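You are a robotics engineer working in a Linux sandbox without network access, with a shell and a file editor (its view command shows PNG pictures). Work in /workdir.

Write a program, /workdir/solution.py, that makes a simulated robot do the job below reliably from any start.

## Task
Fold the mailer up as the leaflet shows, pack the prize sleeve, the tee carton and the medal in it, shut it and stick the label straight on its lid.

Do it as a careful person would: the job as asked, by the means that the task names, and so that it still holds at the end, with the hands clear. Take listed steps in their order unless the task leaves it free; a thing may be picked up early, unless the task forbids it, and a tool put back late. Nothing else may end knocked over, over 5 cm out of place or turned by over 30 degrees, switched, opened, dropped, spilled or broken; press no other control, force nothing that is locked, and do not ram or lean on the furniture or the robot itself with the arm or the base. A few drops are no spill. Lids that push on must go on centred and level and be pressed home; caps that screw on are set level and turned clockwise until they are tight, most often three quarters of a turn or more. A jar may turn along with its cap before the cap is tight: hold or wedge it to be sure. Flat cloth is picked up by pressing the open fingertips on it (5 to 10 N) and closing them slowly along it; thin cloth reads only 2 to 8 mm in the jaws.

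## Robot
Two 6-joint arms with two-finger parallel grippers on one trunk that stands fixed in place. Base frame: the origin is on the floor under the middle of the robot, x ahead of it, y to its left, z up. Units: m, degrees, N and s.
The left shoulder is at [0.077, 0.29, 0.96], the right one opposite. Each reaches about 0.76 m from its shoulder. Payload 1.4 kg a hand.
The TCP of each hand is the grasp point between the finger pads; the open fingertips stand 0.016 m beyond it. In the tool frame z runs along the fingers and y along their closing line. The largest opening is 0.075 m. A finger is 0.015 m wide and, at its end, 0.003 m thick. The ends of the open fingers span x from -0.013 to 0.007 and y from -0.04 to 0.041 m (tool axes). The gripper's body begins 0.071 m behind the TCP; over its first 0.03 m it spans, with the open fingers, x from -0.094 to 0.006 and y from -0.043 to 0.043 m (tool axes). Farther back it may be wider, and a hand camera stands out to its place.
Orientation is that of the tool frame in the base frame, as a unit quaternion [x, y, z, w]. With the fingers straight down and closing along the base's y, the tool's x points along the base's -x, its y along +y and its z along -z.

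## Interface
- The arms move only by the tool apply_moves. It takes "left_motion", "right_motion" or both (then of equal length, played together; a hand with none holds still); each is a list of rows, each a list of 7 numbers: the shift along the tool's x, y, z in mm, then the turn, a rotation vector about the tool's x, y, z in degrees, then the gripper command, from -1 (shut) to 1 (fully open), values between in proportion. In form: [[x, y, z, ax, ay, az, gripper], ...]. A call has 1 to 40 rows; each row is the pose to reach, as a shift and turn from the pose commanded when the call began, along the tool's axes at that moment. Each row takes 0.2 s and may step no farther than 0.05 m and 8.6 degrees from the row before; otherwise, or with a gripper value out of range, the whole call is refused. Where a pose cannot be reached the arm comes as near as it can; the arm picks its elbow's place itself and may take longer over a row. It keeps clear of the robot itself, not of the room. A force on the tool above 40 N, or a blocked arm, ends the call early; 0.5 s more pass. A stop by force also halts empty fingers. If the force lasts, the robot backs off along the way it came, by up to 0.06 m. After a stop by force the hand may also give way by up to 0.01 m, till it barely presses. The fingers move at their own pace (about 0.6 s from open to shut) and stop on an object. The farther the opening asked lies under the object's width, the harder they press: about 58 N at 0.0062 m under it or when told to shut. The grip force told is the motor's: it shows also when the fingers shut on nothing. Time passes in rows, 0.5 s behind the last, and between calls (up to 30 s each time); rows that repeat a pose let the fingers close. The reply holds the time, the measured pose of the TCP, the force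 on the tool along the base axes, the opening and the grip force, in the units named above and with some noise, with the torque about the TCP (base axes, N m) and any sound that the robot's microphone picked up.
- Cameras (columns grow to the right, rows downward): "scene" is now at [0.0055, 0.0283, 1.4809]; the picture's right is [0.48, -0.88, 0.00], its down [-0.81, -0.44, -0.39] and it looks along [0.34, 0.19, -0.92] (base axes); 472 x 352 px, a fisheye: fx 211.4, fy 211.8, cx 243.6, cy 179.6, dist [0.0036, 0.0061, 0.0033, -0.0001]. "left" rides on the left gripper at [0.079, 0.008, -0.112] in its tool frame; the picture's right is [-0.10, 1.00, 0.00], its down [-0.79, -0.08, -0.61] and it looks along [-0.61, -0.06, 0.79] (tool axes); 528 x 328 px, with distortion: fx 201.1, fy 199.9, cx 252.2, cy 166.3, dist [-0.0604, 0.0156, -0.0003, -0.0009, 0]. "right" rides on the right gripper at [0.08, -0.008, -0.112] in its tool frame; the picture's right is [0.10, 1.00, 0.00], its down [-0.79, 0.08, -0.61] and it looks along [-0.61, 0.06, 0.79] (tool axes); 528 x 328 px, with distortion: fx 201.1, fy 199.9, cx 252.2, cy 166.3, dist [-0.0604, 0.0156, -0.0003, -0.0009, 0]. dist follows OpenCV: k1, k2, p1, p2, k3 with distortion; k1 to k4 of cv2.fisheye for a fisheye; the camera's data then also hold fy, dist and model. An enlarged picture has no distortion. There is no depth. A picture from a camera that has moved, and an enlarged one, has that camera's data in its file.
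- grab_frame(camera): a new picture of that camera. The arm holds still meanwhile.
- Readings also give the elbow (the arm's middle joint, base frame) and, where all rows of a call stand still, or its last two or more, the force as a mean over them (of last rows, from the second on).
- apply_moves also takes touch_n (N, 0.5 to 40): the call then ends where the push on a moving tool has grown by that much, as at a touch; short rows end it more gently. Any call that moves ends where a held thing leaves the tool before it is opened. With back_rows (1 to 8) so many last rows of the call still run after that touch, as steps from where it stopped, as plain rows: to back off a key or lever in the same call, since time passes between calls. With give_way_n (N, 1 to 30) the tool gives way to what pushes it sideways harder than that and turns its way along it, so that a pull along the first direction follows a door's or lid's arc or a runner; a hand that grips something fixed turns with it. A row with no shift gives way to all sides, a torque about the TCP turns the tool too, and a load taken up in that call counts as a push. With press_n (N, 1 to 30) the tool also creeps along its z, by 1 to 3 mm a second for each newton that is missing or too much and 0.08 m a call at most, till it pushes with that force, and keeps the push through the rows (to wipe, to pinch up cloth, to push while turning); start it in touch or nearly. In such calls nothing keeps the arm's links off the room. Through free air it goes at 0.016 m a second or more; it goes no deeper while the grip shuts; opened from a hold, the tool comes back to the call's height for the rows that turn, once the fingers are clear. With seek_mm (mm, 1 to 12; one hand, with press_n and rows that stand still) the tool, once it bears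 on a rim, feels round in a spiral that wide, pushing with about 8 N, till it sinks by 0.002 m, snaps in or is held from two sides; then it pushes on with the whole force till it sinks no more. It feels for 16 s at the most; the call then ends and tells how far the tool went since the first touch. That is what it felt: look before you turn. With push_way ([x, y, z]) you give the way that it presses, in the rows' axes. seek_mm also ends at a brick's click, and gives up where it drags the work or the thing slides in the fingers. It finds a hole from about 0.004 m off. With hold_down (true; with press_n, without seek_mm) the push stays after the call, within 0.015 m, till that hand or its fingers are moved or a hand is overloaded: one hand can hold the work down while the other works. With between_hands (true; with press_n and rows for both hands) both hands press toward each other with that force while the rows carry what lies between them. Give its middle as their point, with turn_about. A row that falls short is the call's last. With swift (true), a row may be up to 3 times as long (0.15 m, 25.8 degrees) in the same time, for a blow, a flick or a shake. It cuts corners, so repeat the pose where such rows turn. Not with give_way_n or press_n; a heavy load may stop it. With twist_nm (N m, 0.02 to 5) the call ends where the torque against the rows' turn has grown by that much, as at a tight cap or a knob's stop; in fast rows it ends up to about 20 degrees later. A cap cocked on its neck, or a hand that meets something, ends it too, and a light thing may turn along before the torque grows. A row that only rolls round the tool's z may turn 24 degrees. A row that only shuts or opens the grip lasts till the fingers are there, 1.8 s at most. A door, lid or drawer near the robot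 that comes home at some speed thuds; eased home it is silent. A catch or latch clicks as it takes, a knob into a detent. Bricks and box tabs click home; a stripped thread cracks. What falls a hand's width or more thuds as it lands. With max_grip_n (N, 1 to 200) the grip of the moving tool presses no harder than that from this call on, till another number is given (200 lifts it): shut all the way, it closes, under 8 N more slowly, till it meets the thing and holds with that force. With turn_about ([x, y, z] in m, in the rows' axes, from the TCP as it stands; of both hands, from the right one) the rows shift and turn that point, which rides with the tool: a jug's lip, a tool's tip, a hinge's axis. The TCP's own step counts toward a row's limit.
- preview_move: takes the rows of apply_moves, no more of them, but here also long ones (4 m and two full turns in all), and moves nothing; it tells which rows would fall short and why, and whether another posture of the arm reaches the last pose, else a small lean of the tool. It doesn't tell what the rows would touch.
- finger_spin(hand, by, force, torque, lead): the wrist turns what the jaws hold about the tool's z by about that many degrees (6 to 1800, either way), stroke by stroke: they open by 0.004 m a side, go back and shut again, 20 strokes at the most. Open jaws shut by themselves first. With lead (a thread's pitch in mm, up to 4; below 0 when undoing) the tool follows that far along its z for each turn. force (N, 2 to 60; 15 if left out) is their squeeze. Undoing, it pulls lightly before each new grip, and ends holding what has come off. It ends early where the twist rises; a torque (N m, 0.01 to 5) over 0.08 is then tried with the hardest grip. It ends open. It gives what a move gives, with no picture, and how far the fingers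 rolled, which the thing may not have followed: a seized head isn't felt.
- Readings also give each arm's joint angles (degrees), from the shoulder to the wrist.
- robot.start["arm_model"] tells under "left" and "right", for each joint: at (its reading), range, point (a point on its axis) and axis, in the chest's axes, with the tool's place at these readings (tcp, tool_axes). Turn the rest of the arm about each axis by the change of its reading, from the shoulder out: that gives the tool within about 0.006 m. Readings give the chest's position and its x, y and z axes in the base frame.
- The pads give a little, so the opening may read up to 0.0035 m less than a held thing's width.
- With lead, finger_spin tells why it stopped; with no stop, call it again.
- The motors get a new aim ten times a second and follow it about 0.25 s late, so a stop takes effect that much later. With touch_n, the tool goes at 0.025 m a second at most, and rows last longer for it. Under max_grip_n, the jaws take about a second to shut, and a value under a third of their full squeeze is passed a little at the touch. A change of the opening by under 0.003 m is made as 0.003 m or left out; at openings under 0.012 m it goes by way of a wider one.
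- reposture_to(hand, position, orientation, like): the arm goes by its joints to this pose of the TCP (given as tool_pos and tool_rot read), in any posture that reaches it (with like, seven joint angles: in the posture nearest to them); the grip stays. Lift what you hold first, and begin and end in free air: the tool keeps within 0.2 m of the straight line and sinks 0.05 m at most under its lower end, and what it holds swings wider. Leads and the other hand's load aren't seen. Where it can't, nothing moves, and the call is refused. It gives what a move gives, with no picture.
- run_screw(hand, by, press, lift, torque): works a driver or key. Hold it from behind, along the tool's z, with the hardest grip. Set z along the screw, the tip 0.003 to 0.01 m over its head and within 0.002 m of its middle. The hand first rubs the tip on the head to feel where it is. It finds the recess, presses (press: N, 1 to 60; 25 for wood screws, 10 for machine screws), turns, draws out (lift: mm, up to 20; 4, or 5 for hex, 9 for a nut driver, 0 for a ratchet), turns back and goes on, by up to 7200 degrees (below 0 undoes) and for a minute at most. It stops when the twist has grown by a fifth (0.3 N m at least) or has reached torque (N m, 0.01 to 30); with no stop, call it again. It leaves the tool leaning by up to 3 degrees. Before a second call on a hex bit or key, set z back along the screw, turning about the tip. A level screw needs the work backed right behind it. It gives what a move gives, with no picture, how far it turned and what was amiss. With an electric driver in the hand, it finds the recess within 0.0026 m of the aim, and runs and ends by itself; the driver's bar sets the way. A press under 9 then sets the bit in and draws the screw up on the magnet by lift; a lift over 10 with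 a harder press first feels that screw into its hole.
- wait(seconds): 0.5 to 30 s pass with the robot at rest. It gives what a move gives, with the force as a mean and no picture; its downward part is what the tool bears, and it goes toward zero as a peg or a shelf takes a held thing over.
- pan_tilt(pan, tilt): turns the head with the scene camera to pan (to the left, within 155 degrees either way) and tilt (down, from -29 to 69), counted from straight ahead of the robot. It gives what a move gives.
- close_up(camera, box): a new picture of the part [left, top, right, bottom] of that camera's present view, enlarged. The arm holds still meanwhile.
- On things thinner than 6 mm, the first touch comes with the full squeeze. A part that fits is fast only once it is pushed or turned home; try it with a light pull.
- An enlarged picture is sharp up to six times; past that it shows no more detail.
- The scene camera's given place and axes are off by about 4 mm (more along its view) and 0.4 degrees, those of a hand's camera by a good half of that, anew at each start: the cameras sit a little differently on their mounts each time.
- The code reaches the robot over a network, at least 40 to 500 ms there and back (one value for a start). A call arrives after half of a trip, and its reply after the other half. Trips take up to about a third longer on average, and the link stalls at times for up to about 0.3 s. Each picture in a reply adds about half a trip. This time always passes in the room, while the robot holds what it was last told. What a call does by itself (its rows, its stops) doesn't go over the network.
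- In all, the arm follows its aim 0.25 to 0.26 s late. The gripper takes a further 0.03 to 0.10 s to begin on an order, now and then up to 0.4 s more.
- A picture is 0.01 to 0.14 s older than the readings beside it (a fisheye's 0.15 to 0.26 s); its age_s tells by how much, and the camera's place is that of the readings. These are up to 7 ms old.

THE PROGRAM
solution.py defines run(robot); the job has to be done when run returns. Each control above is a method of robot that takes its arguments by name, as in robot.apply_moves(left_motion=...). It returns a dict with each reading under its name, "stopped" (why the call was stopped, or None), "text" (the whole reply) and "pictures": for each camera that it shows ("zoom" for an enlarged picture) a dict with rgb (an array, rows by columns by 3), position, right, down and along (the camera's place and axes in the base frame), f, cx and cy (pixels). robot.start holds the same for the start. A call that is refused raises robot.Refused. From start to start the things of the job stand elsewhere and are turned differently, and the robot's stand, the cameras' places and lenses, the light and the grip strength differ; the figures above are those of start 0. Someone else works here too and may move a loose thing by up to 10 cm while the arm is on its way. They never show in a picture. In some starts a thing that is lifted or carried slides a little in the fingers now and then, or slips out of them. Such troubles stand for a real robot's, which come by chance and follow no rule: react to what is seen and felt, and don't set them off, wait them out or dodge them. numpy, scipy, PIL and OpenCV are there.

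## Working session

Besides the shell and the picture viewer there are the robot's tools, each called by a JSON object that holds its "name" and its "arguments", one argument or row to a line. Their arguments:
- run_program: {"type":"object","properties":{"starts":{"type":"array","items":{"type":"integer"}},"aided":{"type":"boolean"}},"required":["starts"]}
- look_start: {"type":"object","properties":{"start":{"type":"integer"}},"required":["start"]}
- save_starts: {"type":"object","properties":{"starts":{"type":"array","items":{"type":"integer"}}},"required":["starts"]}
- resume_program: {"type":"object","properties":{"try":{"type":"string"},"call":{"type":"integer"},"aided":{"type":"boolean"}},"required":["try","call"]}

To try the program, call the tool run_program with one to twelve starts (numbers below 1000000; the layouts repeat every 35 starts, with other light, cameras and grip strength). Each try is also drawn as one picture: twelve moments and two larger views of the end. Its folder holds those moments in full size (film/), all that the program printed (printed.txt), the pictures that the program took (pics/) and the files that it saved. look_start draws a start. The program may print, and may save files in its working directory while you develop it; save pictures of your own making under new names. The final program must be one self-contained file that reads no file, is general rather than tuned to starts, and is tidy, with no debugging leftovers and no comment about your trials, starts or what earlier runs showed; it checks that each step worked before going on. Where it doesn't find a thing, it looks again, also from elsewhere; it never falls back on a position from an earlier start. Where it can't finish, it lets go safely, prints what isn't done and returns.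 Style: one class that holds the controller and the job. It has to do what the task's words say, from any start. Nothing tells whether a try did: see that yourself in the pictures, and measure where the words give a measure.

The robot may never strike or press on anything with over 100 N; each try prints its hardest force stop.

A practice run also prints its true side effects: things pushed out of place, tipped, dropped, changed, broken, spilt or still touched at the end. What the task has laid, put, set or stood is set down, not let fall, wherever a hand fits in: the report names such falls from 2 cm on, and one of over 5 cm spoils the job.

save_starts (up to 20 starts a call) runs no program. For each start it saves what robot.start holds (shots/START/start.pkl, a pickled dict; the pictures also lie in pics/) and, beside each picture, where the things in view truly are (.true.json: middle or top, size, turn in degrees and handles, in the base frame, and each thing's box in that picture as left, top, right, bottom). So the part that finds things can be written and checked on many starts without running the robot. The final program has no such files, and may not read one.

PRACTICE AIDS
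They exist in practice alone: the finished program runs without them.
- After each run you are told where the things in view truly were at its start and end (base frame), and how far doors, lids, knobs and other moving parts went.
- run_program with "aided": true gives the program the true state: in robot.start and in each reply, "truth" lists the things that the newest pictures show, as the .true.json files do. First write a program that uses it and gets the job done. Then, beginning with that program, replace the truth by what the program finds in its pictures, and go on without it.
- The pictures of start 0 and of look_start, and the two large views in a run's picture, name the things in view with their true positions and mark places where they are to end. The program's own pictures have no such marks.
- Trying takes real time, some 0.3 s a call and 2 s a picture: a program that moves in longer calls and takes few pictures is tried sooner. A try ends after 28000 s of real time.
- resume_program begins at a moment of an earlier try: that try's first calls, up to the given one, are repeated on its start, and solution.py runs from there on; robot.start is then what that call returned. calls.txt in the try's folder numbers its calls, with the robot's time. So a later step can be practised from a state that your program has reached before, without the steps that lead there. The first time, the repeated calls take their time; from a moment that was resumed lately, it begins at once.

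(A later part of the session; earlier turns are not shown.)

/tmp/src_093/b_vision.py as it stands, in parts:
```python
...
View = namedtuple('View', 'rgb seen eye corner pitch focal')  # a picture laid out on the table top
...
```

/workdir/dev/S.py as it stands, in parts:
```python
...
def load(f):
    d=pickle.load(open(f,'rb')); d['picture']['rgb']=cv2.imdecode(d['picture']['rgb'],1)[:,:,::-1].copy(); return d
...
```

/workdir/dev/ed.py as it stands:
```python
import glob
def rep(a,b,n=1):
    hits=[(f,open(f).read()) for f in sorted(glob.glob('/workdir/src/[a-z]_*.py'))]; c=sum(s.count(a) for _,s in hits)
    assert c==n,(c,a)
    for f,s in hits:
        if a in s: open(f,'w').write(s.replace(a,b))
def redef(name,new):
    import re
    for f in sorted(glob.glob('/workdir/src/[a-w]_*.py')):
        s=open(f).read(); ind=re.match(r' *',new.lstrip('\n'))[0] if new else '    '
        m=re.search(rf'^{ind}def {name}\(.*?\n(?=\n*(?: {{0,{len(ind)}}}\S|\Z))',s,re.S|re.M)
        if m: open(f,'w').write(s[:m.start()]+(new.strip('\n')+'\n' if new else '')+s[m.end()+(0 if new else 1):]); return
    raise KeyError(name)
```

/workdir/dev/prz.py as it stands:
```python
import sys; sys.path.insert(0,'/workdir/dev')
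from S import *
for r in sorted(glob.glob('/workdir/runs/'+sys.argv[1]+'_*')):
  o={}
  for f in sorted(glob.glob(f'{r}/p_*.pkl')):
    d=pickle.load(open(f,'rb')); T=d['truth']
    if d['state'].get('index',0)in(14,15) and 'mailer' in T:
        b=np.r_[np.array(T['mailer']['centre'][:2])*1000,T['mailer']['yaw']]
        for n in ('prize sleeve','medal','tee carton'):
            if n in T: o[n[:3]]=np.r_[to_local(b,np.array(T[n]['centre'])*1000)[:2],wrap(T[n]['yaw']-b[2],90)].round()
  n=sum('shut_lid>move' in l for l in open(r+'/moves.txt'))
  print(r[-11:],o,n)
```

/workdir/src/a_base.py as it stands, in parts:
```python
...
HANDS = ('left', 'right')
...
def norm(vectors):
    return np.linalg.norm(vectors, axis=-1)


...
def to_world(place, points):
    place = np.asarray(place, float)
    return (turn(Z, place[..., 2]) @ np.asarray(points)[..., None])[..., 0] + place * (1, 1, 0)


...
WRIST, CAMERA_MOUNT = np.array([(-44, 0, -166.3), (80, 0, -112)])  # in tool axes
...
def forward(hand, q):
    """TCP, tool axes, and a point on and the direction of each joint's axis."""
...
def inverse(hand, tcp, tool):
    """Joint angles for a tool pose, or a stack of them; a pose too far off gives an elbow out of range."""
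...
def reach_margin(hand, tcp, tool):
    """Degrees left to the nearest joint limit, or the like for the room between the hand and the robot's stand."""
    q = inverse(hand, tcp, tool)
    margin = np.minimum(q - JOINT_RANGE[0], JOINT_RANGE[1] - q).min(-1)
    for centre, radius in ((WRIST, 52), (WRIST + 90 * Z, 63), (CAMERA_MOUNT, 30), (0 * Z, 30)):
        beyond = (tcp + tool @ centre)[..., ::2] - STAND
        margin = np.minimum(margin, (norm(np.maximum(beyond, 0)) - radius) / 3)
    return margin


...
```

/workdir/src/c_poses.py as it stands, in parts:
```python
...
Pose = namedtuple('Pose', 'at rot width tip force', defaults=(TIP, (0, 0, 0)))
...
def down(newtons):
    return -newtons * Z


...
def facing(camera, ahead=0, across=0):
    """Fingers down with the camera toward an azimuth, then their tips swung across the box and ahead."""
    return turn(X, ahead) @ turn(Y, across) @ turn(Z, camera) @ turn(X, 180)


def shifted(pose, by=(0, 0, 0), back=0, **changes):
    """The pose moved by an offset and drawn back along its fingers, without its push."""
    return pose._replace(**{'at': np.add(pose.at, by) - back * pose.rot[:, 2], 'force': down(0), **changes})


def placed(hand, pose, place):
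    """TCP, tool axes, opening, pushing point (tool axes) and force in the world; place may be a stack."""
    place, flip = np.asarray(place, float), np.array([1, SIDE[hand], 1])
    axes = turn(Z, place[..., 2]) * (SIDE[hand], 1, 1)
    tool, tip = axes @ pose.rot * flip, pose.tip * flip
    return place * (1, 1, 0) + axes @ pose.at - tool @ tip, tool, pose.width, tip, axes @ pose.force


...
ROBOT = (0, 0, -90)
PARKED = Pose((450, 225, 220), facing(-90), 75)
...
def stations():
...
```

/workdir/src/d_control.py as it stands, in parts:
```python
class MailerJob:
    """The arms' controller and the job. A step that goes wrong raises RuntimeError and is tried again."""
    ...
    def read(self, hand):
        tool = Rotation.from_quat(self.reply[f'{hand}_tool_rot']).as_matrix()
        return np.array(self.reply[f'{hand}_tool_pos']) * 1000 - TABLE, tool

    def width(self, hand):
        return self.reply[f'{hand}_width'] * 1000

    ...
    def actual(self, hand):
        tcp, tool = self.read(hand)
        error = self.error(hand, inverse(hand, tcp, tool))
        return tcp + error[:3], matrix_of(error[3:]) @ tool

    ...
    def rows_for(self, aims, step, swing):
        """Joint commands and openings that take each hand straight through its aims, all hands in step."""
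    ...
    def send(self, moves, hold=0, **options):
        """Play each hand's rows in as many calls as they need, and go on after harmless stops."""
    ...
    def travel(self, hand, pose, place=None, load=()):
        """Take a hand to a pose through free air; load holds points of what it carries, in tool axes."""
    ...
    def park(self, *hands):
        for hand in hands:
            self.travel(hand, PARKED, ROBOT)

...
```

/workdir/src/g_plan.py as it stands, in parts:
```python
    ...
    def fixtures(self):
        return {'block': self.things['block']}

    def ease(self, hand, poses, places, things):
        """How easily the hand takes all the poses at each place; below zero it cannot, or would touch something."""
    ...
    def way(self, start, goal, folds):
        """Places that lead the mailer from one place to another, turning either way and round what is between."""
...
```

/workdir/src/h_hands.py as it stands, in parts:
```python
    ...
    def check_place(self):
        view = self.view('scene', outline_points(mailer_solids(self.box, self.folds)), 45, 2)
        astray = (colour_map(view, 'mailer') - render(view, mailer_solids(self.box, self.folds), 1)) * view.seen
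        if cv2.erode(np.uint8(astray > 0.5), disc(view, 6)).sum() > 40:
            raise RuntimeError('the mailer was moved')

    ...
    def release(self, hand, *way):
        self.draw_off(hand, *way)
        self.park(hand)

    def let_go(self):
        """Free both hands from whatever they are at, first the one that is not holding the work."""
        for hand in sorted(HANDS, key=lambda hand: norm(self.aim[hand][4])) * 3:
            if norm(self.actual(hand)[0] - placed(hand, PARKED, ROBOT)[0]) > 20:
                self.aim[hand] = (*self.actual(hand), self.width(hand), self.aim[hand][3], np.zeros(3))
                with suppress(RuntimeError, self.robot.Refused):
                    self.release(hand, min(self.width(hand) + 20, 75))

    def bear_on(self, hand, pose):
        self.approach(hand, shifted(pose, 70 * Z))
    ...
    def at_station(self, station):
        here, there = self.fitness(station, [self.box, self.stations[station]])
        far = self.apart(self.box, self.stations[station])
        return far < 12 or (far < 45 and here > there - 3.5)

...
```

```bash
cd /workdir && sed -n '1,/^def forward/p' src/a_base.py; cat dev/S.py; grep -E "^(10[0-9]|11[0-6]) " runs/109_start170/moves.txt | cut -c1-250; grep -E "^(8[7-9]|9[0-4]) " runs/109_start171/moves.txt | cut -c1-250; grep "plan edge" runs/109_start17[01]/log.txt | cut -c1-300
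```

```text
"""Fold up the mailer, pack the three prizes, shut the lid and stick the label on it.

Lengths are in mm and angles in degrees; world axes are the base's, with z counted from the table top.
A place is (x, y, yaw) on the table. Hand poses are given in the frame of a place as the right hand needs
them, and are mirrored in x for the left hand.
"""
import re
from collections import namedtuple
from contextlib import suppress
from functools import partial
from itertools import product

import cv2
import numpy as np
from scipy.ndimage import binary_fill_holes, center_of_mass, distance_transform_edt, map_coordinates
from scipy.optimize import lsq_linear
from scipy.spatial import cKDTree
from scipy.spatial.transform import Rotation

HANDS = ('left', 'right')
SIDE = {'left': -1, 'right': 1}
OTHER = {'left': 'right', 'right': 'left'}
X, Y, Z = np.eye(3)
TABLE = 740 * Z
MIDDLE = 480 * X  # of the arms' working range


# ---------------------------------------------------------------- geometry

def sin(angle):
    return np.sin(np.radians(angle))


def cos(angle):
    return np.cos(np.radians(angle))


def atan(y, x):
    return np.degrees(np.arctan2(y, x))


def norm(vectors):
    return np.linalg.norm(vectors, axis=-1)


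def wrap(angle, period=360):
    return (angle + period / 2) % period - period / 2


def turn(axis, angle):
    """Rotation matrix about a unit axis; an array of angles gives a stack of them."""
    skew = np.array([[0, -axis[2], axis[1]], [axis[2], 0, -axis[0]], [-axis[1], axis[0], 0]])
    angle = np.asarray(angle)[..., None, None]
    return np.eye(3) + sin(angle) * skew + (1 - cos(angle)) * (skew @ skew)


def matrix_of(vector):
    return Rotation.from_rotvec(np.radians(vector)).as_matrix()


def vector_of(matrix):
    return np.degrees(Rotation.from_matrix(matrix).as_rotvec())


def to_world(place, points):
    place = np.asarray(place, float)
    return (turn(Z, place[..., 2]) @ np.asarray(points)[..., None])[..., 0] + place * (1, 1, 0)


def to_local(place, points):
    return (np.asarray(points) - (place[0], place[1], 0)) @ turn(Z, place[2])


def through(keys, step):
    """Values that lead from the first key through the others, no more than a step apart."""
    keys = np.array(keys, float)
    return [value for a, b in zip(keys, keys[1:]) for value in np.linspace(a, b, int(np.max(abs(b - a)) / step) + 2)[1:]]


# ---------------------------------------------------------------- the arms

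JOINT_RANGE = np.array([[-148, -88, 20, -88, 2, -118], [173, 118, 162, 88, 178, 118]])
STIFFNESS = np.radians([80, 80, 80, 10, 10, 10]) * 1000  # N mm a degree
LINK_WEIGHTS = 9.81 * np.array([1.2, 0.9, 0.45, 0.4, 0.7])
WRIST, CAMERA_MOUNT = np.array([(-44, 0, -166.3), (80, 0, -112)])  # in tool axes
STAND = (156, 100)  # x and z of the upper front edge of the robot's stand
ARM_GUARD = np.add.outer(*[[52, 60, 74, 45, 57, 40, 55, 80]] * 2)  # the robot keeps the two arms' points so far apart
ARM_GUARD[5:, 5:] -= 45  # the wrists are kept apart by the poses themselves
ARM_ERRORS = 15  # the entries of the error model that concern the fingers; the rest concern the camera
ERROR_MEAN = np.r_[[0] * 6, 0.08, 0.12, 0.6, 1.1, [0] * 11]
ERROR_SPREAD = np.r_[[2] * 6, 0.06, 0.08, 0.6, 0.8, 7, 7, 4, 0.4, 0.8, [3] * 3, [0.3] * 3]


def forward(hand, q):
import glob,pickle,json,os,sys
_src=''.join(open(f).read() for f in sorted(glob.glob('/workdir/src/[a-w]_*.py')))
exec(compile(_src,'src','exec'))
np.set_printoptions(precision=1,suppress=True,linewidth=200)
def load(f):
    d=pickle.load(open(f,'rb')); d['picture']['rgb']=cv2.imdecode(d['picture']['rgb'],1)[:,:,::-1].copy(); return d
def job(d):
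    j=MailerJob.__new__(MailerJob); j.__dict__.update(d['state']); j.reply=d['reply']; return j
def save(name,imgs,cols=4,size=300):
    imgs=[cv2.resize(np.uint8(np.clip(i if i.ndim==3 else np.dstack([i*255]*3),0,255)),(size,size),interpolation=cv2.INTER_AREA if len(i)>size else cv2.INTER_LINEAR) for i in imgs]
    while len(imgs)%cols: imgs.append(imgs[0]*0)
    cv2.imwrite(name,np.vstack([np.hstack(imgs[i:i+cols]) for i in range(0,len(imgs),cols)])[:,:,::-1])
101 fold_front>hold_down>stage>push>travel l tip [90.5 57.8 70.5] lag [-1.3  0.7  0.5] w 0.0 F [ 1. -0.  1.]
102 fold_front>hold_down>stage>push>travel r tip [ 92.9 -30.9  70.1] lag [-1.9 -3.1  0.2] w 0.0 F [-0. -1.  0.]
104 fold_front>hold_down>stage>push l tip [91.5 58.5 41.7] lag [ -92.3 -114.2  -28.3] w 0.0 F [0. 0. 1.] r tip [ 92.2 -30.6  56.2] lag [-279.  -114.7  -13.7] w 0.0 F [-1.  0.  1.]
105 fold_front>hold_down>stage>push l tip [91.5 57.6 16.5] lag [ -93.1 -114.2  -53.4] w 0.0 F [-2.  1.  0.] r tip [ 92.2 -30.6  56.2] lag [-279.  -114.7  -13.7] w 0.0 F [-0.  0.  1.]
106 let_go>release>draw_off l tip [101.6  56.7  98.9] lag [0.3 0.5 1.8] w 20.0 F [ 2.  0. -2.]
107 let_go>release>park>travel l tip [415.5 -45.9 221.3] lag [-0.7  0.8  1.3] w 74.8 F [-0.  0. -0.]
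108 let_go>release>draw_off r tip [ 93.8 -46.3 130.2] lag [-0.5  0.1 -4.2] w 20.0 F [ 0. -0. -1.]
109 let_go>release>park>travel r tip [483.3 -41.3 216.2] lag [-1.9  2.1 -3.8] w 75.0 F [ 0.  1. -1.]
112 fold_front>hold_down>stage>push>travel l tip [91.1 58.3 69.6] lag [-0.8  1.2 -0.4] w 0.0 F [-0. -1.  1.]
113 fold_front>hold_down>stage>push>travel r tip [ 90.4 -30.4  64.6] lag [-1.5 -0.5 -5.4] w 0.0 F [ 0. -1. -0.]
115 fold_front>hold_down>stage>push l tip [91.1 57.6 40.2] lag [ -93.8 -114.4  -29.8] w 0.0 F [ 0. -1.  1.] r tip [ 89.9 -29.9  57.2] lag [-279.4 -112.2  -12.8] w 0.0 F [0. 1. 1.]
116 let_go>release>draw_off l tip [103.4  55.3 122.5] lag [-1.   2.6  1.9] w 20.0 F [ 2. -1.  0.]
87 fold_front>hold_down>stage>push>travel l tip [91.2 59.7 70.6] lag [0.6 1.4 0.6] w 0.0 F [-1.  1.  0.]
88 fold_front>hold_down>stage>push>travel r tip [ 90.  -30.4  69.5] lag [-1.4 -0.1 -0.5] w 0.0 F [ 2.  1. -1.]
90 fold_front>hold_down>stage>push l tip [91.3 59.7  4.5] lag [  23.7 -257.4  -65.5] w 0.0 F [-3.  2.  8.] r tip [ 89.5 -30.1   6.7] lag [-163.8 -255.2  -63.3] w 0.0 F [-6. -3. 16.]
91 let_go>release>draw_off l tip [102.5  57.5  82.4] lag [-0.7  1.3 -2.5] w 19.9 F [ 0.  0. -1.]
92 let_go>release>park>travel l tip [ 547.7 -139.7  220.8] lag [-1.8 -0.8  0.8] w 75.0 F [0. 0. 0.]
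93 let_go>release>draw_off r tip [ 82.9 -22.3  10.3] lag [ 22.2   7.3 -74.8] w 19.8 F [-2. -1.  8.]
94 let_go>release>draw_off r tip [ 76.7 -17.9  13.3] lag [ 20.7   8.3 -74.5] w 39.5 F [-2.  0.  9.]
runs/109_start170/log.txt:[17 14s] plan edge 189.0 {'front': '[420. 120. -48.] 9', 'ear': '[420. 120. -48.] 9', 'back': '[390.  40. -96.] 9', 'left ears': '[390.  40. -96.] 9', 'right ears': '[345. -40. -84.] 8', 'left side': '[405.  20. -90.] 9', 'right side': '[405.  20. -90.] 9', 'packing': '[405
runs/109_start171/log.txt:[17 13s] plan edge 201.0 {'front': '[420. 100. -48.] 9', 'ear': '[420. 100. -48.] 9', 'back': '[420.  60. -90.] 9', 'left ears': '[420.  60. -90.] 9', 'right ears': '[405.  40. -78.] 9', 'left side': '[405.  20. -90.] 9', 'right side': '[405.  20. -90.] 9', 'packing': '[405
```

```bash
cd /workdir && grep -l "robot's body" runs/*/log.txt | wc -l; grep -H "robot's body" runs/{08,09,10}*/log.txt | sed 's/runs\///; s/\/log.txt//' | grep -v "109_start17[01]" | cut -c1-170 | head -60; ls runs/109_start170 | head -20; sed -n 104,106p runs/109_start170/calls.txt | cut -c1-400
```

```text
17
097_start73:[128 252s]   ! fold_front>lift>approach>travel left hand out of reach, approached as far as the arm can: row 21 (row 21: the arm would meet the robot's body; 
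105_start108:[417 1014s]   ! pack>pick>move right hand out of reach, approached as far as the arm can: row 3 (row 3: the arm would meet the robot's body; short by 0.004 m
105_start108:[418 1015s]   ! pack>pick>move right hand out of reach, approached as far as the arm can: row 1 (row 1: the arm would meet the robot's body; short by 0.019 m
105_start108:[419 1016s]   ! pack>pick>move right hand out of reach, approached as far as the arm can: row 1 (row 1: the arm would meet the robot's body; short by 0.029 m
105_start108:[428 1028s]   ! pack>pick>move right hand out of reach, approached as far as the arm can: row 3 (row 3: the arm would meet the robot's body; short by 0.013 m
105_start108:[429 1030s]   ! pack>pick>move right hand out of reach, approached as far as the arm can: row 1 (row 1: the arm would meet the robot's body; short by 0.022 m
105_start108:[438 1042s]   ! pack>pick>move right hand out of reach, approached as far as the arm can: row 3 (row 3: the arm would meet the robot's body; short by 0.009 m
105_start108:[439 1043s]   ! pack>pick>move right hand out of reach, approached as far as the arm can: row 1 (row 1: the arm would meet the robot's body; short by 0.022 m
105_start108:[448 1056s]   ! pack>pick>move right hand out of reach, approached as far as the arm can: row 3 (row 3: the arm would meet the robot's body; short by 0.011 m
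105_start108:[449 1057s]   ! pack>pick>move right hand out of reach, approached as far as the arm can: row 1 (row 1: the arm would meet the robot's body; short by 0.024 m
105_start116:[52 94s]   ! calibrate>travel right hand out of reach, approached as far as the arm can: row 4 (row 4: the arm would meet the robot's body; short by 0.004 m 
107_start151:[52 105s]   ! calibrate>travel right hand out of reach, approached as far as the arm can: row 4 (row 4: the arm would meet the robot's body; short by 0.003 m
109_start166:[168 363s]   ! fold_front>lift>approach>travel left hand out of reach, approached as far as the arm can: row 19 (row 19: the arm would meet the robot's body;
calls.txt
ck_0004.b64
ck_0017.b64
ck_0037.b64
ck_0057.b64
ck_0110.b64
ck_0120.b64
ck_0131.b64
ck_0142.b64
film
film.png
log.txt
moves.txt
p_0006.pkl
p_0007.pkl
p_0008.pkl
p_0009.pkl
p_0010.pkl
p_0011.pkl
p_0012.pkl
104 216.8 s apply_moves
105 217.8 s apply_moves
106 220.2 s apply_moves
```

```bash
cd /workdir && cat > /tmp/t.py <<'EOF'
exec(open('dev/S.py').read())
import zlib,base64
def restore(run,ck,p=None):
    s=pickle.loads(zlib.decompress(base64.b64decode(open(f'runs/{run}/ck_{ck:04d}.b64').read()))); s['leaflet']=View(*s['leaflet'][0]),np.float64(s['leaflet'][1])
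    j=MailerJob.__new__(MailerJob); j.__dict__.update(s)
    if p:
        d=pickle.load(open(f'runs/{run}/p_{p:04d}.pkl','rb')); j.__dict__.update(d['state']); j.reply=d['reply']
    return j
for run,ck,p in (('109_start170',57,103),('109_start171',57,89)):
    j=restore(run,ck,p)
    print(run,j.box,j.things,j.errors['right'][:15], j.scene_error)
    places=j.way(j.box,j.stations['front'],j.folds)
    places = places[:len(places) // int(np.ptp(places[:, 2]) // 50 + 1) + 1]
    places=places + (places - places[0]) / 4
    middles, swings = to_world(places, 15 * Y), places[:, 2] - (places[0, 2] + places[-1, 2]) / 2
    frames = np.c_[middles[:, :2], swings - 90]
    print(frames[0],frames[-1])
    for hand in HANDS:
        for camera in (0,-25,-50,-90):
            print(hand,camera,[ (round(j.ease(hand,[Pose(100 * X, facing(camera, ahead, 15), 0)],frames,j.things).min(),1), int(j.ease(hand,[Pose(100 * X, facing(camera, ahead, 15), 0)],frames,j.things).argmin())) for ahead in (-20,-5,10,25)])
    tcp,tool=j.read('right'); print('read',tcp,'\n',tool*100, 'wrist',tcp+tool@WRIST,'cam',tcp+tool@CAMERA_MOUNT,'q',inverse('right',tcp,tool), reach_margin('right',tcp,tool))
    tcp,tool=j.actual('right'); print('actual',tcp,'wrist',tcp+tool@WRIST,'cam',tcp+tool@CAMERA_MOUNT, reach_margin('right',tcp,tool))
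    print(forward('right',inverse('right',*j.read('right')))[2])
EOF
python3 /tmp/t.py
```

```text
109_start170 [267.6  35.1 -90.4] {'block': array([ 530.9, -267.7, -100.9]), 'medal': array([ 540.,  400., -120.]), 'tee carton': array([ 340.,  440., -120.]), 'sleeve': array([460., 480., -90.])} [ 0.4 -0.7  0.2  0.9  0.3  2.9  0.1  0.1  0.4  0.6  6.6 -5.1 -0.5 -0.1 -0.4] [-6.9 -0.5 -1.7  0.  -0.6  0. ]
[ 282.6   35.  -116.5] [467.2 153.1 -63.5]
left 0 [(np.float64(9.0), 0), (np.float64(9.0), 0), (np.float64(9.0), 0), (np.float64(9.0), 0)]
left -25 [(np.float64(9.0), 0), (np.float64(9.0), 0), (np.float64(9.0), 0), (np.float64(9.0), 0)]
left -50 [(np.float64(9.0), 0), (np.float64(9.0), 0), (np.float64(9.0), 0), (np.float64(9.0), 0)]
left -90 [(np.float64(9.0), 0), (np.float64(9.0), 0), (np.float64(9.0), 0), (np.float64(9.0), 0)]
right 0 [(np.float64(-117.5), 16), (np.float64(-57.6), 16), (np.float64(-4.4), 0), (np.float64(-10.0), 0)]
right -25 [(np.float64(-133.3), 16), (np.float64(-72.9), 16), (np.float64(-16.6), 16), (np.float64(-10.0), 0)]
right -50 [(np.float64(-144.6), 16), (np.float64(-84.5), 16), (np.float64(-27.3), 16), (np.float64(-10.0), 0)]
right -90 [(np.float64(-148.9), 16), (np.float64(-90.1), 16), (np.float64(-33.4), 16), (np.float64(-10.0), 0)]
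read [226.3 -49.3  85.6] 
 [[-82.5 -30.2  47.8]
 [-30.9  94.9   6.6]
 [-47.4  -9.3 -87.6]] wrist [183.1 -46.7 252.1] cam [106.8 -81.5 145.8] q [ 64.1   9.4 133.1  20.5 113.6  41.5] 5.271990063437291
actual [228.5 -58.5  84.2] wrist [186.2 -54.3 250.9] cam [108.1 -86.  144.9] 4.982808557356852
[[  60.  -300.   220. ]
 [  68.7 -282.   220. ]
 [  87.5 -243.3  480.5]
 [ 173.6  -66.2  322.8]
 [ 183.1  -46.7  252.1]
 [ 183.1  -46.7  252.1]]
109_start171 [359.5 -99.4 -90.4] {'medal': array([ 347.5, -356. ,   -5.3]), 'block': array([ 484.7, -345.9, -118.3]), 'sleeve': array([ 340.,  460., -120.]), 'tee carton': array([ 560.,  380., -120.])} [ 1.2  0.2  0.2 -2.1  2.2 -1.3  0.   0.1  0.4  1.3  6.6 10.5  2.1 -0.1 -1. ] [-0.3  0.9  2.5 -0.1  0.   0. ]
[ 374.5  -99.5 -116.5] [444.2 161.8 -63.5]
left 0 [(np.float64(-23.0), 0), (np.float64(9.0), 0), (np.float64(9.0), 0), (np.float64(9.0), 0)]
left -25 [(np.float64(-36.1), 0), (np.float64(9.0), 0), (np.float64(9.0), 0), (np.float64(9.0), 0)]
left -50 [(np.float64(-45.4), 0), (np.float64(9.0), 0), (np.float64(9.0), 0), (np.float64(9.0), 0)]
left -90 [(np.float64(-48.8), 0), (np.float64(9.0), 0), (np.float64(9.0), 0), (np.float64(9.0), 0)]
right 0 [(np.float64(-104.6), 19), (np.float64(-46.4), 19), (np.float64(9.0), 0), (np.float64(9.0), 0)]
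right -25 [(np.float64(-119.8), 19), (np.float64(-61.1), 19), (np.float64(-6.4), 19), (np.float64(9.0), 0)]
right -50 [(np.float64(-130.6), 19), (np.float64(-72.0), 19), (np.float64(-16.5), 19), (np.float64(5.2), 0)]
right -90 [(np.float64(-133.9), 19), (np.float64(-76.6), 19), (np.float64(-21.6), 19), (np.float64(5.8), 0)]
read [ 310.1 -199.    80.5] 
 [[-81.8  37.   44.1]
 [ 44.2  89.4   7. ]
 [-36.8  25.2 -89.5]] wrist [ 272.8 -230.2  245.5] cam [ 195.3 -171.5  151.3] q [ 18.2  -2.9 149.6   7.1  94.1  42.6] 11.541807793288362
actual [ 320.9 -189.9   83.5] wrist [ 277.  -215.5  247.9] cam [ 202.4 -162.6  148.1] 12.26977489214147
[[  60.  -300.   220. ]
 [  79.  -293.8  220. ]
 [  66.2 -298.   483.7]
 [ 241.7 -240.3  311.9]
 [ 272.8 -230.2  245.5]
 [ 272.8 -230.2  245.5]]
```

View /workdir/runs/109_start170/film.png

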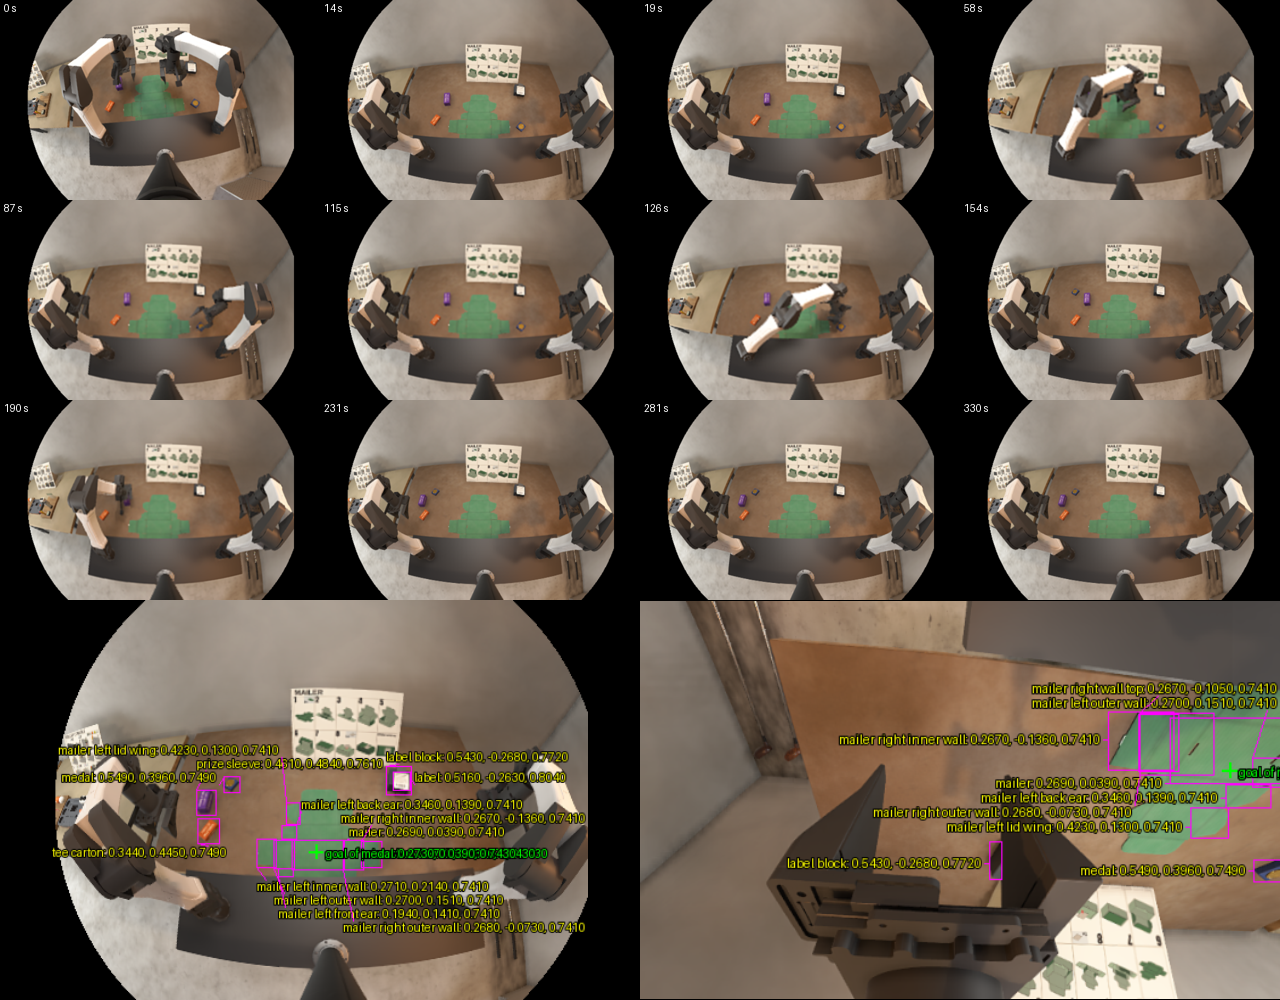

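```bash
cd /workdir && cat > /tmp/e.py <<'EOF'
exec(open('/workdir/dev/ed.py').read())
redef('push','''
    def pushing(self, places):
        """How easily both hands slide the flat blank through these places, their frames, and each one's pose."""
        places = places + (places - places[0]) / 4  # the blank trails the fingers
        middles, swings = to_world(places, 15 * Y), places[:, 2] - (places[0, 2] + places[-1, 2]) / 2
        frames = np.c_[middles[:, :2], swings - 90]
        options = [Pose(100 * X, facing(camera, ahead, 15), 0) for camera in (-50, -90) for ahead in (10, -5, 18, 25)]
        ease = np.array([[self.ease(hand, [pose], frames, self.things).min() for pose in options] for hand in HANDS])
        return ease.max(1).min(), frames, [options[best] for best in ease.argmax(1)]

    def push(self, places):
        """Slide the flat blank under the fingertips along these places, as far as one stroke goes well."""
        longest = min(len(places) // int(np.ptp(places[:, 2]) // 50 + 1) + 1, len(places))
        count = max(range(min(longest, 4), longest + 1), key=lambda count: min(self.pushing(places[:count])[0], 4) + count / 4)
        (_, frames, poses), aims = self.pushing(places[:count]), {}
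        for hand, pose in zip(HANDS, poses):
            self.travel(hand, shifted(pose, 70 * Z), frames[0])
            path = [placed(hand, pose, frame) for frame in frames]
            steps = np.diff([aim[0] for aim in path], axis=0)
            pushes = [(*aim[:4], down(5) + 3 * step / (norm(step) + 1)) for aim, step in zip(path[1:], steps)]
            landing = [shifted(pose, height * Z) for height in (70, 40, 15, 8, 3, 0)] + [shifted(pose, force=down(5))] * 2
            aims[hand] = [placed(hand, pose, frames[0]) for pose in landing] + pushes + pushes[-1:] \\
                + [placed(hand, pose, frames[-1]) for pose in landing[::-1]]
        self.check_place()
        self.send(self.rows_for(aims, 31, 8))
        self.box = places[count - 1]
        self.park(*HANDS)
''')
rep("""                places = places[:len(places) // int(np.ptp(places[:, 2]) // 50 + 1) + 1]
                self.push(places + (places - places[0]) / 4)  # the blank trails the fingers
                self.box = places[-1]
""","""                self.push(places)
""")
redef('let_go','''
    def let_go(self):
        """Free both hands from whatever they are at, first the one that is not holding the work."""
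        for back, hand in product((32, 0, 32), sorted(HANDS, key=lambda hand: norm(self.aim[hand][4]))):
            if norm(self.actual(hand)[0] - placed(hand, PARKED, ROBOT)[0]) > 20:
                self.aim[hand] = (*self.actual(hand), self.width(hand), self.aim[hand][3], np.zeros(3))
                with suppress(RuntimeError, self.robot.Refused):
                    self.release(hand, min(self.width(hand) + 20, 75), back, 82 - back)
''')
EOF
python3 /tmp/e.py
cat >> dev/S.py <<'EOF'
import zlib,base64
def restore(run,ck=None,p=None):
    fs=sorted(glob.glob(f'/workdir/runs/{run}/ck_*.b64'))
    f=fs[1] if ck is None else [f for f in fs if int(f[-8:-4])<=ck][-1]
    s=pickle.loads(zlib.decompress(base64.b64decode(open(f).read()))); s['leaflet']=View(*s['leaflet'][0]),np.float64(s['leaflet'][1])
    j=MailerJob.__new__(MailerJob); j.__dict__.update(s)
    if p:
        d=pickle.load(open(f'/workdir/runs/{run}/p_{p:04d}.pkl','rb')); j.__dict__.update(d['state']); j.reply=d['reply']
    return j
EOF
cat > /tmp/t.py <<'EOF'
exec(open('dev/S.py').read())
import time
runs={}
for d in sorted(glob.glob('runs/*_start*')):
    r=os.path.basename(d)
    if int(r[:3])>=90 and len(glob.glob(d+'/ck_*.b64'))>3 and os.path.exists(d+'/ck_0004.b64'): runs[int(r.split('start')[1].split('_')[0])%35]=r
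for lay in sorted(runs):
    j=restore(runs[lay]); j.things=j.fixtures(); out=[]; t=time.time()
    for i in range(12):
        if j.at_station('front'): break
        places=j.way(j.box,j.stations['front'],j.folds)
        longest = min(len(places) // int(np.ptp(places[:, 2]) // 50 + 1) + 1, len(places))
        count = max(range(min(longest, 4), longest + 1), key=lambda count: min(j.pushing(places[:count])[0], 4) + count / 4)
        out.append(f'{count}/{longest}/{len(places)}:{j.pushing(places[:count])[0]:.0f}({j.pushing(places[:longest])[0]:.0f})')
        j.box=places[count-1]
    print(lay,runs[lay],j.edge,j.stations['front'],*out,f'{time.time()-t:.1f}s')
EOF
python3 /tmp/t.py; cat dev/t_plan.py | head -30; ls shots | wc -l
```

```text
0 106_start140 267.0 [420. 100. -48.] 11/11/40:9(9) 10/10/29:9(9) 11/11/21:9(9) 12/12/12:9(9) 0.8s
1 106_start141 276.0 [420. 100. -48.] 13/13/24:9(9) 12/12/12:9(9) 0.3s
2 106_start142 183.0 [420. 100. -48.] 12/12/23:9(9) 13/14/14:5(0) 4/4/4:9(9) 0.4s
3 106_start108 195.0 [420. 100. -48.] 13/13/13:9(9) 0.2s
4 106_start144 273.0 [420. 100. -48.] 9/9/9:9(9) 0.1s
5 106_start145 273.0 [420. 100. -48.] 9/9/17:9(9) 9/9/9:9(9) 0.3s
6 106_start146 225.0 [420. 100. -48.] 9/9/16:9(9) 8/8/8:9(9) 0.3s
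7 107_start147 270.0 [420. 100. -48.] 11/11/20:9(9) 9/9/9:9(9) 0.3s
8 107_start148 216.0 [420. 100. -48.] 9/9/17:9(9) 9/9/9:9(9) 0.3s
9 107_start149 279.0 [420. 120. -48.] 7/7/13:9(9) 8/8/8:9(9) 0.2s
10 107_start150 330.0 [450. 100. -42.] 11/11/40:9(9) 10/10/29:9(9) 11/11/21:9(9) 12/12/12:9(9) 0.9s
11 107_start151 228.0 [420. 120. -48.] 10/10/28:9(9) 11/11/20:9(9) 12/12/12:9(9) 0.6s
12 107_start152 264.0 [420. 100. -48.] 12/12/12:9(9) 0.2s
13 107_start153 225.0 [420. 100. -48.] 9/9/17:9(9) 9/9/9:9(9) 0.3s
14 107_start154 273.0 [420. 100. -48.] 9/9/16:9(9) 8/8/8:9(9) 0.3s
15 108_start155 276.0 [420. 100. -48.] 7/7/13:9(9) 8/8/8:9(9) 0.3s
16 108_start156 219.0 [420. 100. -48.] 17/17/17:9(9) 0.2s
17 106_start87 225.0 [405. 220. -42.] 9/9/16:9(9) 9/9/9:9(9) 0.3s
18 108_start158 282.0 [420. 140. -48.] 12/12/12:9(9) 0.2s
19 108_start159 213.0 [420. 140. -48.] 8/9/16:5(3) 9/9/9:9(9) 0.3s
20 108_start160 189.0 [420. 100. -48.] 12/12/12:9(9) 0.2s
21 108_start161 321.0 [450. 100. -42.] 11/11/20:9(9) 12/12/12:9(9) 0.3s
22 108_start162 228.0 [405. 160. -42.] 12/12/12:9(9) 0.2s
23 108_start163 324.0 [450. 100. -42.] 9/9/16:9(9) 8/8/8:9(9) 0.3s
24 109_start164 279.0 [420. 140. -48.] 9/9/9:9(9) 0.1s
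25 109_start165 222.0 [420. 120. -48.] 9/9/16:9(9) 8/8/8:9(9) 0.3s
26 109_start166 225.0 [405. 160. -42.] 13/13/24:9(9) 12/12/12:9(9) 0.4s
27 109_start167 225.0 [420. 100. -48.] 9/9/9:9(9) 0.1s
28 109_start168 324.0 [435. 140. -48.] 12/12/12:9(9) 0.1s
29 109_start169 228.0 [420. 100. -48.] 9/9/17:9(9) 9/9/9:9(9) 0.3s
30 109_start170 189.0 [420. 120. -48.] 10/17/17:4(-10) 8/8/8:9(9) 0.3s
31 109_start171 201.0 [420. 100. -48.] 20/20/20:9(9) 0.2s
33 105_start103 225.0 [420. 100. -48.] 9/9/16:9(9) 8/8/8:9(9) 0.2s
import sys,time; sys.path.insert(0,'/workdir/dev')
from S import *
NM={'sleeve':'prize sleeve','tee carton':'tee carton','medal':'medal'}
L=pickle.load(open('/workdir/data/layouts.pkl','rb'))
def mk(s):
    st=pickle.load(open(f'/workdir/shots/{s}/start.pkl','rb')); l=L[s]; T=l['T']
    class R: start=st
    j=MailerJob(R); j.edge=l['edge']; v=View(*l['leaflet'][0]); m=np.uint8(l['leaflet'][1]<=0); n,lab,stt,_=cv2.connectedComponentsWithStats(m); j.leaflet=v,l['leaflet'][1]
    P=lambda n,d=0:np.array([T[n]['centre'][0]*1000,T[n]['centre'][1]*1000,T[n]['yaw']+d])
    j.box=P('mailer'); j.things={n:P(NM[n],-90) for n in NM}; j.label=P('label'); j.things['block']=np.r_[to_world(j.label,BLOCK_BEHIND_LABEL)[:2],j.label[2]]
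    return j
if __name__=='__main__':
  for s in map(int,sys.argv[1:]) if sys.argv[1:] else range(35):
    j=mk(s); t=time.time(); j.plan(); place,folds=j.box,{}; w=[]
    for n,g in j.stations.items(): w.append(j.box_ease(folds,j.way(place,g,folds)).min()); place,folds=g,STATIONS[n][0]
    print(s,int(j.edge),j.things['block'][:2].astype(int),' '.join(f"{n[0]}{n.split()[-1][0]}({p[0]:.0f},{p[1]:.0f},{p[2]:.0f})={j.fitness(n,p)[0]:.0f}" .replace('=9','') for n,p in j.stations.items()),'way',[(i,round(x)) for i,x in enumerate(w) if x<5],f'{time.time()-t:.0f}s',flush=True)
35
```

```bash
cd /workdir && (python3 dev/t_plan.py > /tmp/plan30.txt &) ; sleep 3; sed -i 's/(CAMERA_MOUNT, 30), (0 \* Z, 30)/(CAMERA_MOUNT, 38), (0 * Z, 30)/' src/a_base.py; python3 dev/t_plan.py > /tmp/plan38.txt; sleep 5; diff <(sed 's/ [0-9]*s$//' /tmp/plan30.txt) <(sed 's/ [0-9]*s$//' /tmp/plan38.txt) | grep '^[<>]' | sort -k2,2n | cut -c1-330 | head -24
```

```text
< 17 228 [ 523 -140] ff(405,220,-42) ee(405,220,-42) bb(405,80,-90) le(405,80,-90) re(330,-40,-78) ls(405,120,-90) rs(405,120,-90) pp(405,120,-90) lw(405,120,-90) rw(405,40,-78) ll(405,40,-78) way []
> 17 228 [ 523 -140] ff(405,220,-42)=8 ee(405,220,-42) bb(405,80,-90) le(405,80,-90) re(330,-40,-78) ls(405,120,-90) rs(405,120,-90) pp(405,120,-90) lw(405,120,-90) rw(405,40,-78) ll(405,40,-78) way []
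< 20 183 [ 393 -256] ff(420,100,-48) ee(420,100,-48) bb(405,80,-90) le(405,80,-90) re(375,80,-72) ls(435,120,-78) rs(435,140,-72) pp(435,140,-72) lw(435,140,-72) rw(405,40,-78) ll(405,40,-78) way [(2, 0)]
> 20 183 [ 393 -256] ff(420,100,-48) ee(420,100,-48) bb(405,80,-90) le(405,80,-90) re(375,80,-72) ls(420,160,-84) rs(420,160,-84) pp(420,120,-84) lw(420,120,-84) rw(405,40,-78) ll(405,40,-78) way [(2, 0)]
< 22 222 [615 -41] ff(405,160,-42) ee(405,160,-42) bb(405,80,-90) le(405,80,-90) re(435,0,-84) ls(435,0,-84) rs(435,0,-84) pp(390,0,-90) lw(390,0,-90) rw(390,0,-90) ll(390,0,-90) way [(2, -9)]
> 22 222 [615 -41] ff(420,200,-42) ee(420,200,-42) bb(405,80,-90) le(405,80,-90) re(435,0,-84) ls(435,0,-84) rs(435,0,-84) pp(390,0,-90) lw(390,0,-90) rw(390,0,-90) ll(390,0,-90) way [(2, -9)]
< 24 273 [ 533 -161] ff(405,200,-42) ee(405,200,-42) bb(405,80,-90) le(405,80,-90) re(360,-60,-84) ls(405,80,-90) rs(405,80,-90) pp(405,80,-90) lw(405,80,-90) rw(405,40,-78) ll(405,40,-78) way []
> 24 273 [ 533 -161] ff(420,200,-42) ee(420,200,-42) bb(405,80,-90) le(405,80,-90) re(360,-60,-84) ls(405,80,-90) rs(405,80,-90) pp(405,80,-90) lw(405,80,-90) rw(405,40,-78) ll(405,40,-78) way []
< 26 228 [609 -69] ff(405,160,-42) ee(405,160,-42) bb(435,100,-84) le(435,100,-84) re(435,0,-84) ls(435,0,-84) rs(435,0,-84) pp(390,0,-90) lw(390,0,-90) rw(390,0,-90) ll(390,0,-90) way []
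> 26 228 [609 -69] ff(420,180,-42) ee(420,180,-42) bb(435,100,-84) le(435,100,-84) re(435,0,-84) ls(435,0,-84) rs(435,0,-84) pp(435,0,-84) lw(390,0,-90) rw(390,0,-90) ll(390,0,-90) way []
```

```bash
cd /workdir && W=230 dev/lg 109_start166 470 530; python3 dev/prz.py 109; dev/ev 109 | grep -v "robot's body" | cut -c1-200 | head -50
```

```text
470 == STEP 13 folding the left wing
475 grip wing>hold_down>stage>take>clamp left 9.0
476 grip wing>hold_down>stage>carry left 9.0
480 watch [400.5 -2.3 -88.9] m0.87 err [0.5 2.7 0.1] F=89 B=90 Lo=89 Ro=89 Lt=78(86) Rt=84 Li=94 Ri=95 Lfe=86 Rfe=87 Lbe=86 Rbe=77 Lw=-9
491 watch [394.4 3.1 -81.3] m0.87 err [1.4 3.1 0.7] F=89 B=90 Lo=88 Ro=88 Lt=78(86) Rt=84(94) Li=94 Ri=95 Lfe=86(89) Rfe=87 Lbe=86 Rbe=75 Lw=-9
491 FAILED folding the left wing : the mailer was moved
491 == STEP 13 folding the left wing
496 grip wing>hold_down>stage>take>clamp left 9.0
497 grip wing>hold_down>stage>carry left 9.0
500 watch [390.9 1.7 -89.4] m0.87 err [0.9 2.7 0.6] F=89 B=90 Lo=89 Ro=88 Lt=77(87) Rt=84(94) Li=94 Ri=95 Lfe=86(89) Rfe=88 Lbe=86 Rbe=77 Lw=-9
511 watch [386.6 7.2 -82.9] m0.87 err [0.6 2.2 0.1] F=89 B=90 Lo=88 Ro=88 Lt=77(87) Rt=84 Li=93 Ri=95 Lfe=86(89) Rfe=88 Lbe=86 Rbe=76 Lw=-9
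511 FAILED folding the left wing : the mailer was moved
511 == STEP 13 folding the left wing
516 grip wing>hold_down>stage>take>clamp left 9.0
517 grip wing>hold_down>stage>carry left 9.0
520 watch [389.1 5.7 -89.7] m0.87 err [1.1 2.7 0.3] F=89 B=90 Lo=89 Ro=88 Lt=77(87) Rt=84(94) Li=93 Ri=95 Lfe=87(89) Rfe=88 Lbe=86 Rbe=77 Lw=-9
527 grip wing>take>clamp left 2.0
09_start164 {'pri': array([-35.,   3.,  -2.]), 'med': array([25.,  3., -1.]), 'tee': array([24.,  7., -1.])} 3
09_start165 {'pri': array([-36.,   4.,   1.]), 'med': array([24.,  4., -1.]), 'tee': array([25.,  3., -1.])} 3
09_start166 {'pri': array([-35.,   3.,  -1.]), 'med': array([24.,  2.,  0.]), 'tee': array([30.,  9.,  0.])} 3
09_start167 {'pri': array([-35.,   4.,   0.]), 'med': array([24.,  2.,  0.]), 'tee': array([26., -3., -1.])} 3
09_start168 {'pri': array([-36.,   3.,   0.]), 'med': array([24., -1.,  0.]), 'tee': array([25., -1., -1.])} 3
09_start169 {'pri': array([-35.,   3.,   0.]), 'med': array([25., -2.,  1.]), 'tee': array([25., -2.,  0.])} 3
09_start170 {} 0
09_start171 {'pri': array([-34.,   3.,  -1.]), 'med': array([25., -2.,  1.]), 'tee': array([26.,  3.,  0.])} 3
== 109_start164 2 clicks
331 ! side>latch_side>move left (row 2: the arm would meet the other arm; short by 0.006 m and 1.0 degrees)
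== 109_start165 2 clicks
== 109_start166 2 clicks
491 FAILED folding the left wing : the mailer was moved
511 FAILED folding the left wing : the mailer was moved
== 109_start167 2 clicks
67 FAILED folding the front wall : the right hand holds 0.0 mm instead of 49 mm
== 109_start168 2 clicks
== 109_start169 2 clicks
== 109_start170 0 clicks
110 FAILED folding the front wall : a move was cut short (out of reach)
120 FAILED folding the front wall : a move was cut short (out of reach)
131 FAILED folding the front wall : a move was cut short (out of reach)
142 FAILED folding the front wall : a move was cut short (out of reach)
152 FAILED folding the front wall : a move was cut short (out of reach)
== 109_start171 2 clicks
98 FAILED folding the front wall : a move was cut short (out of reach)
```

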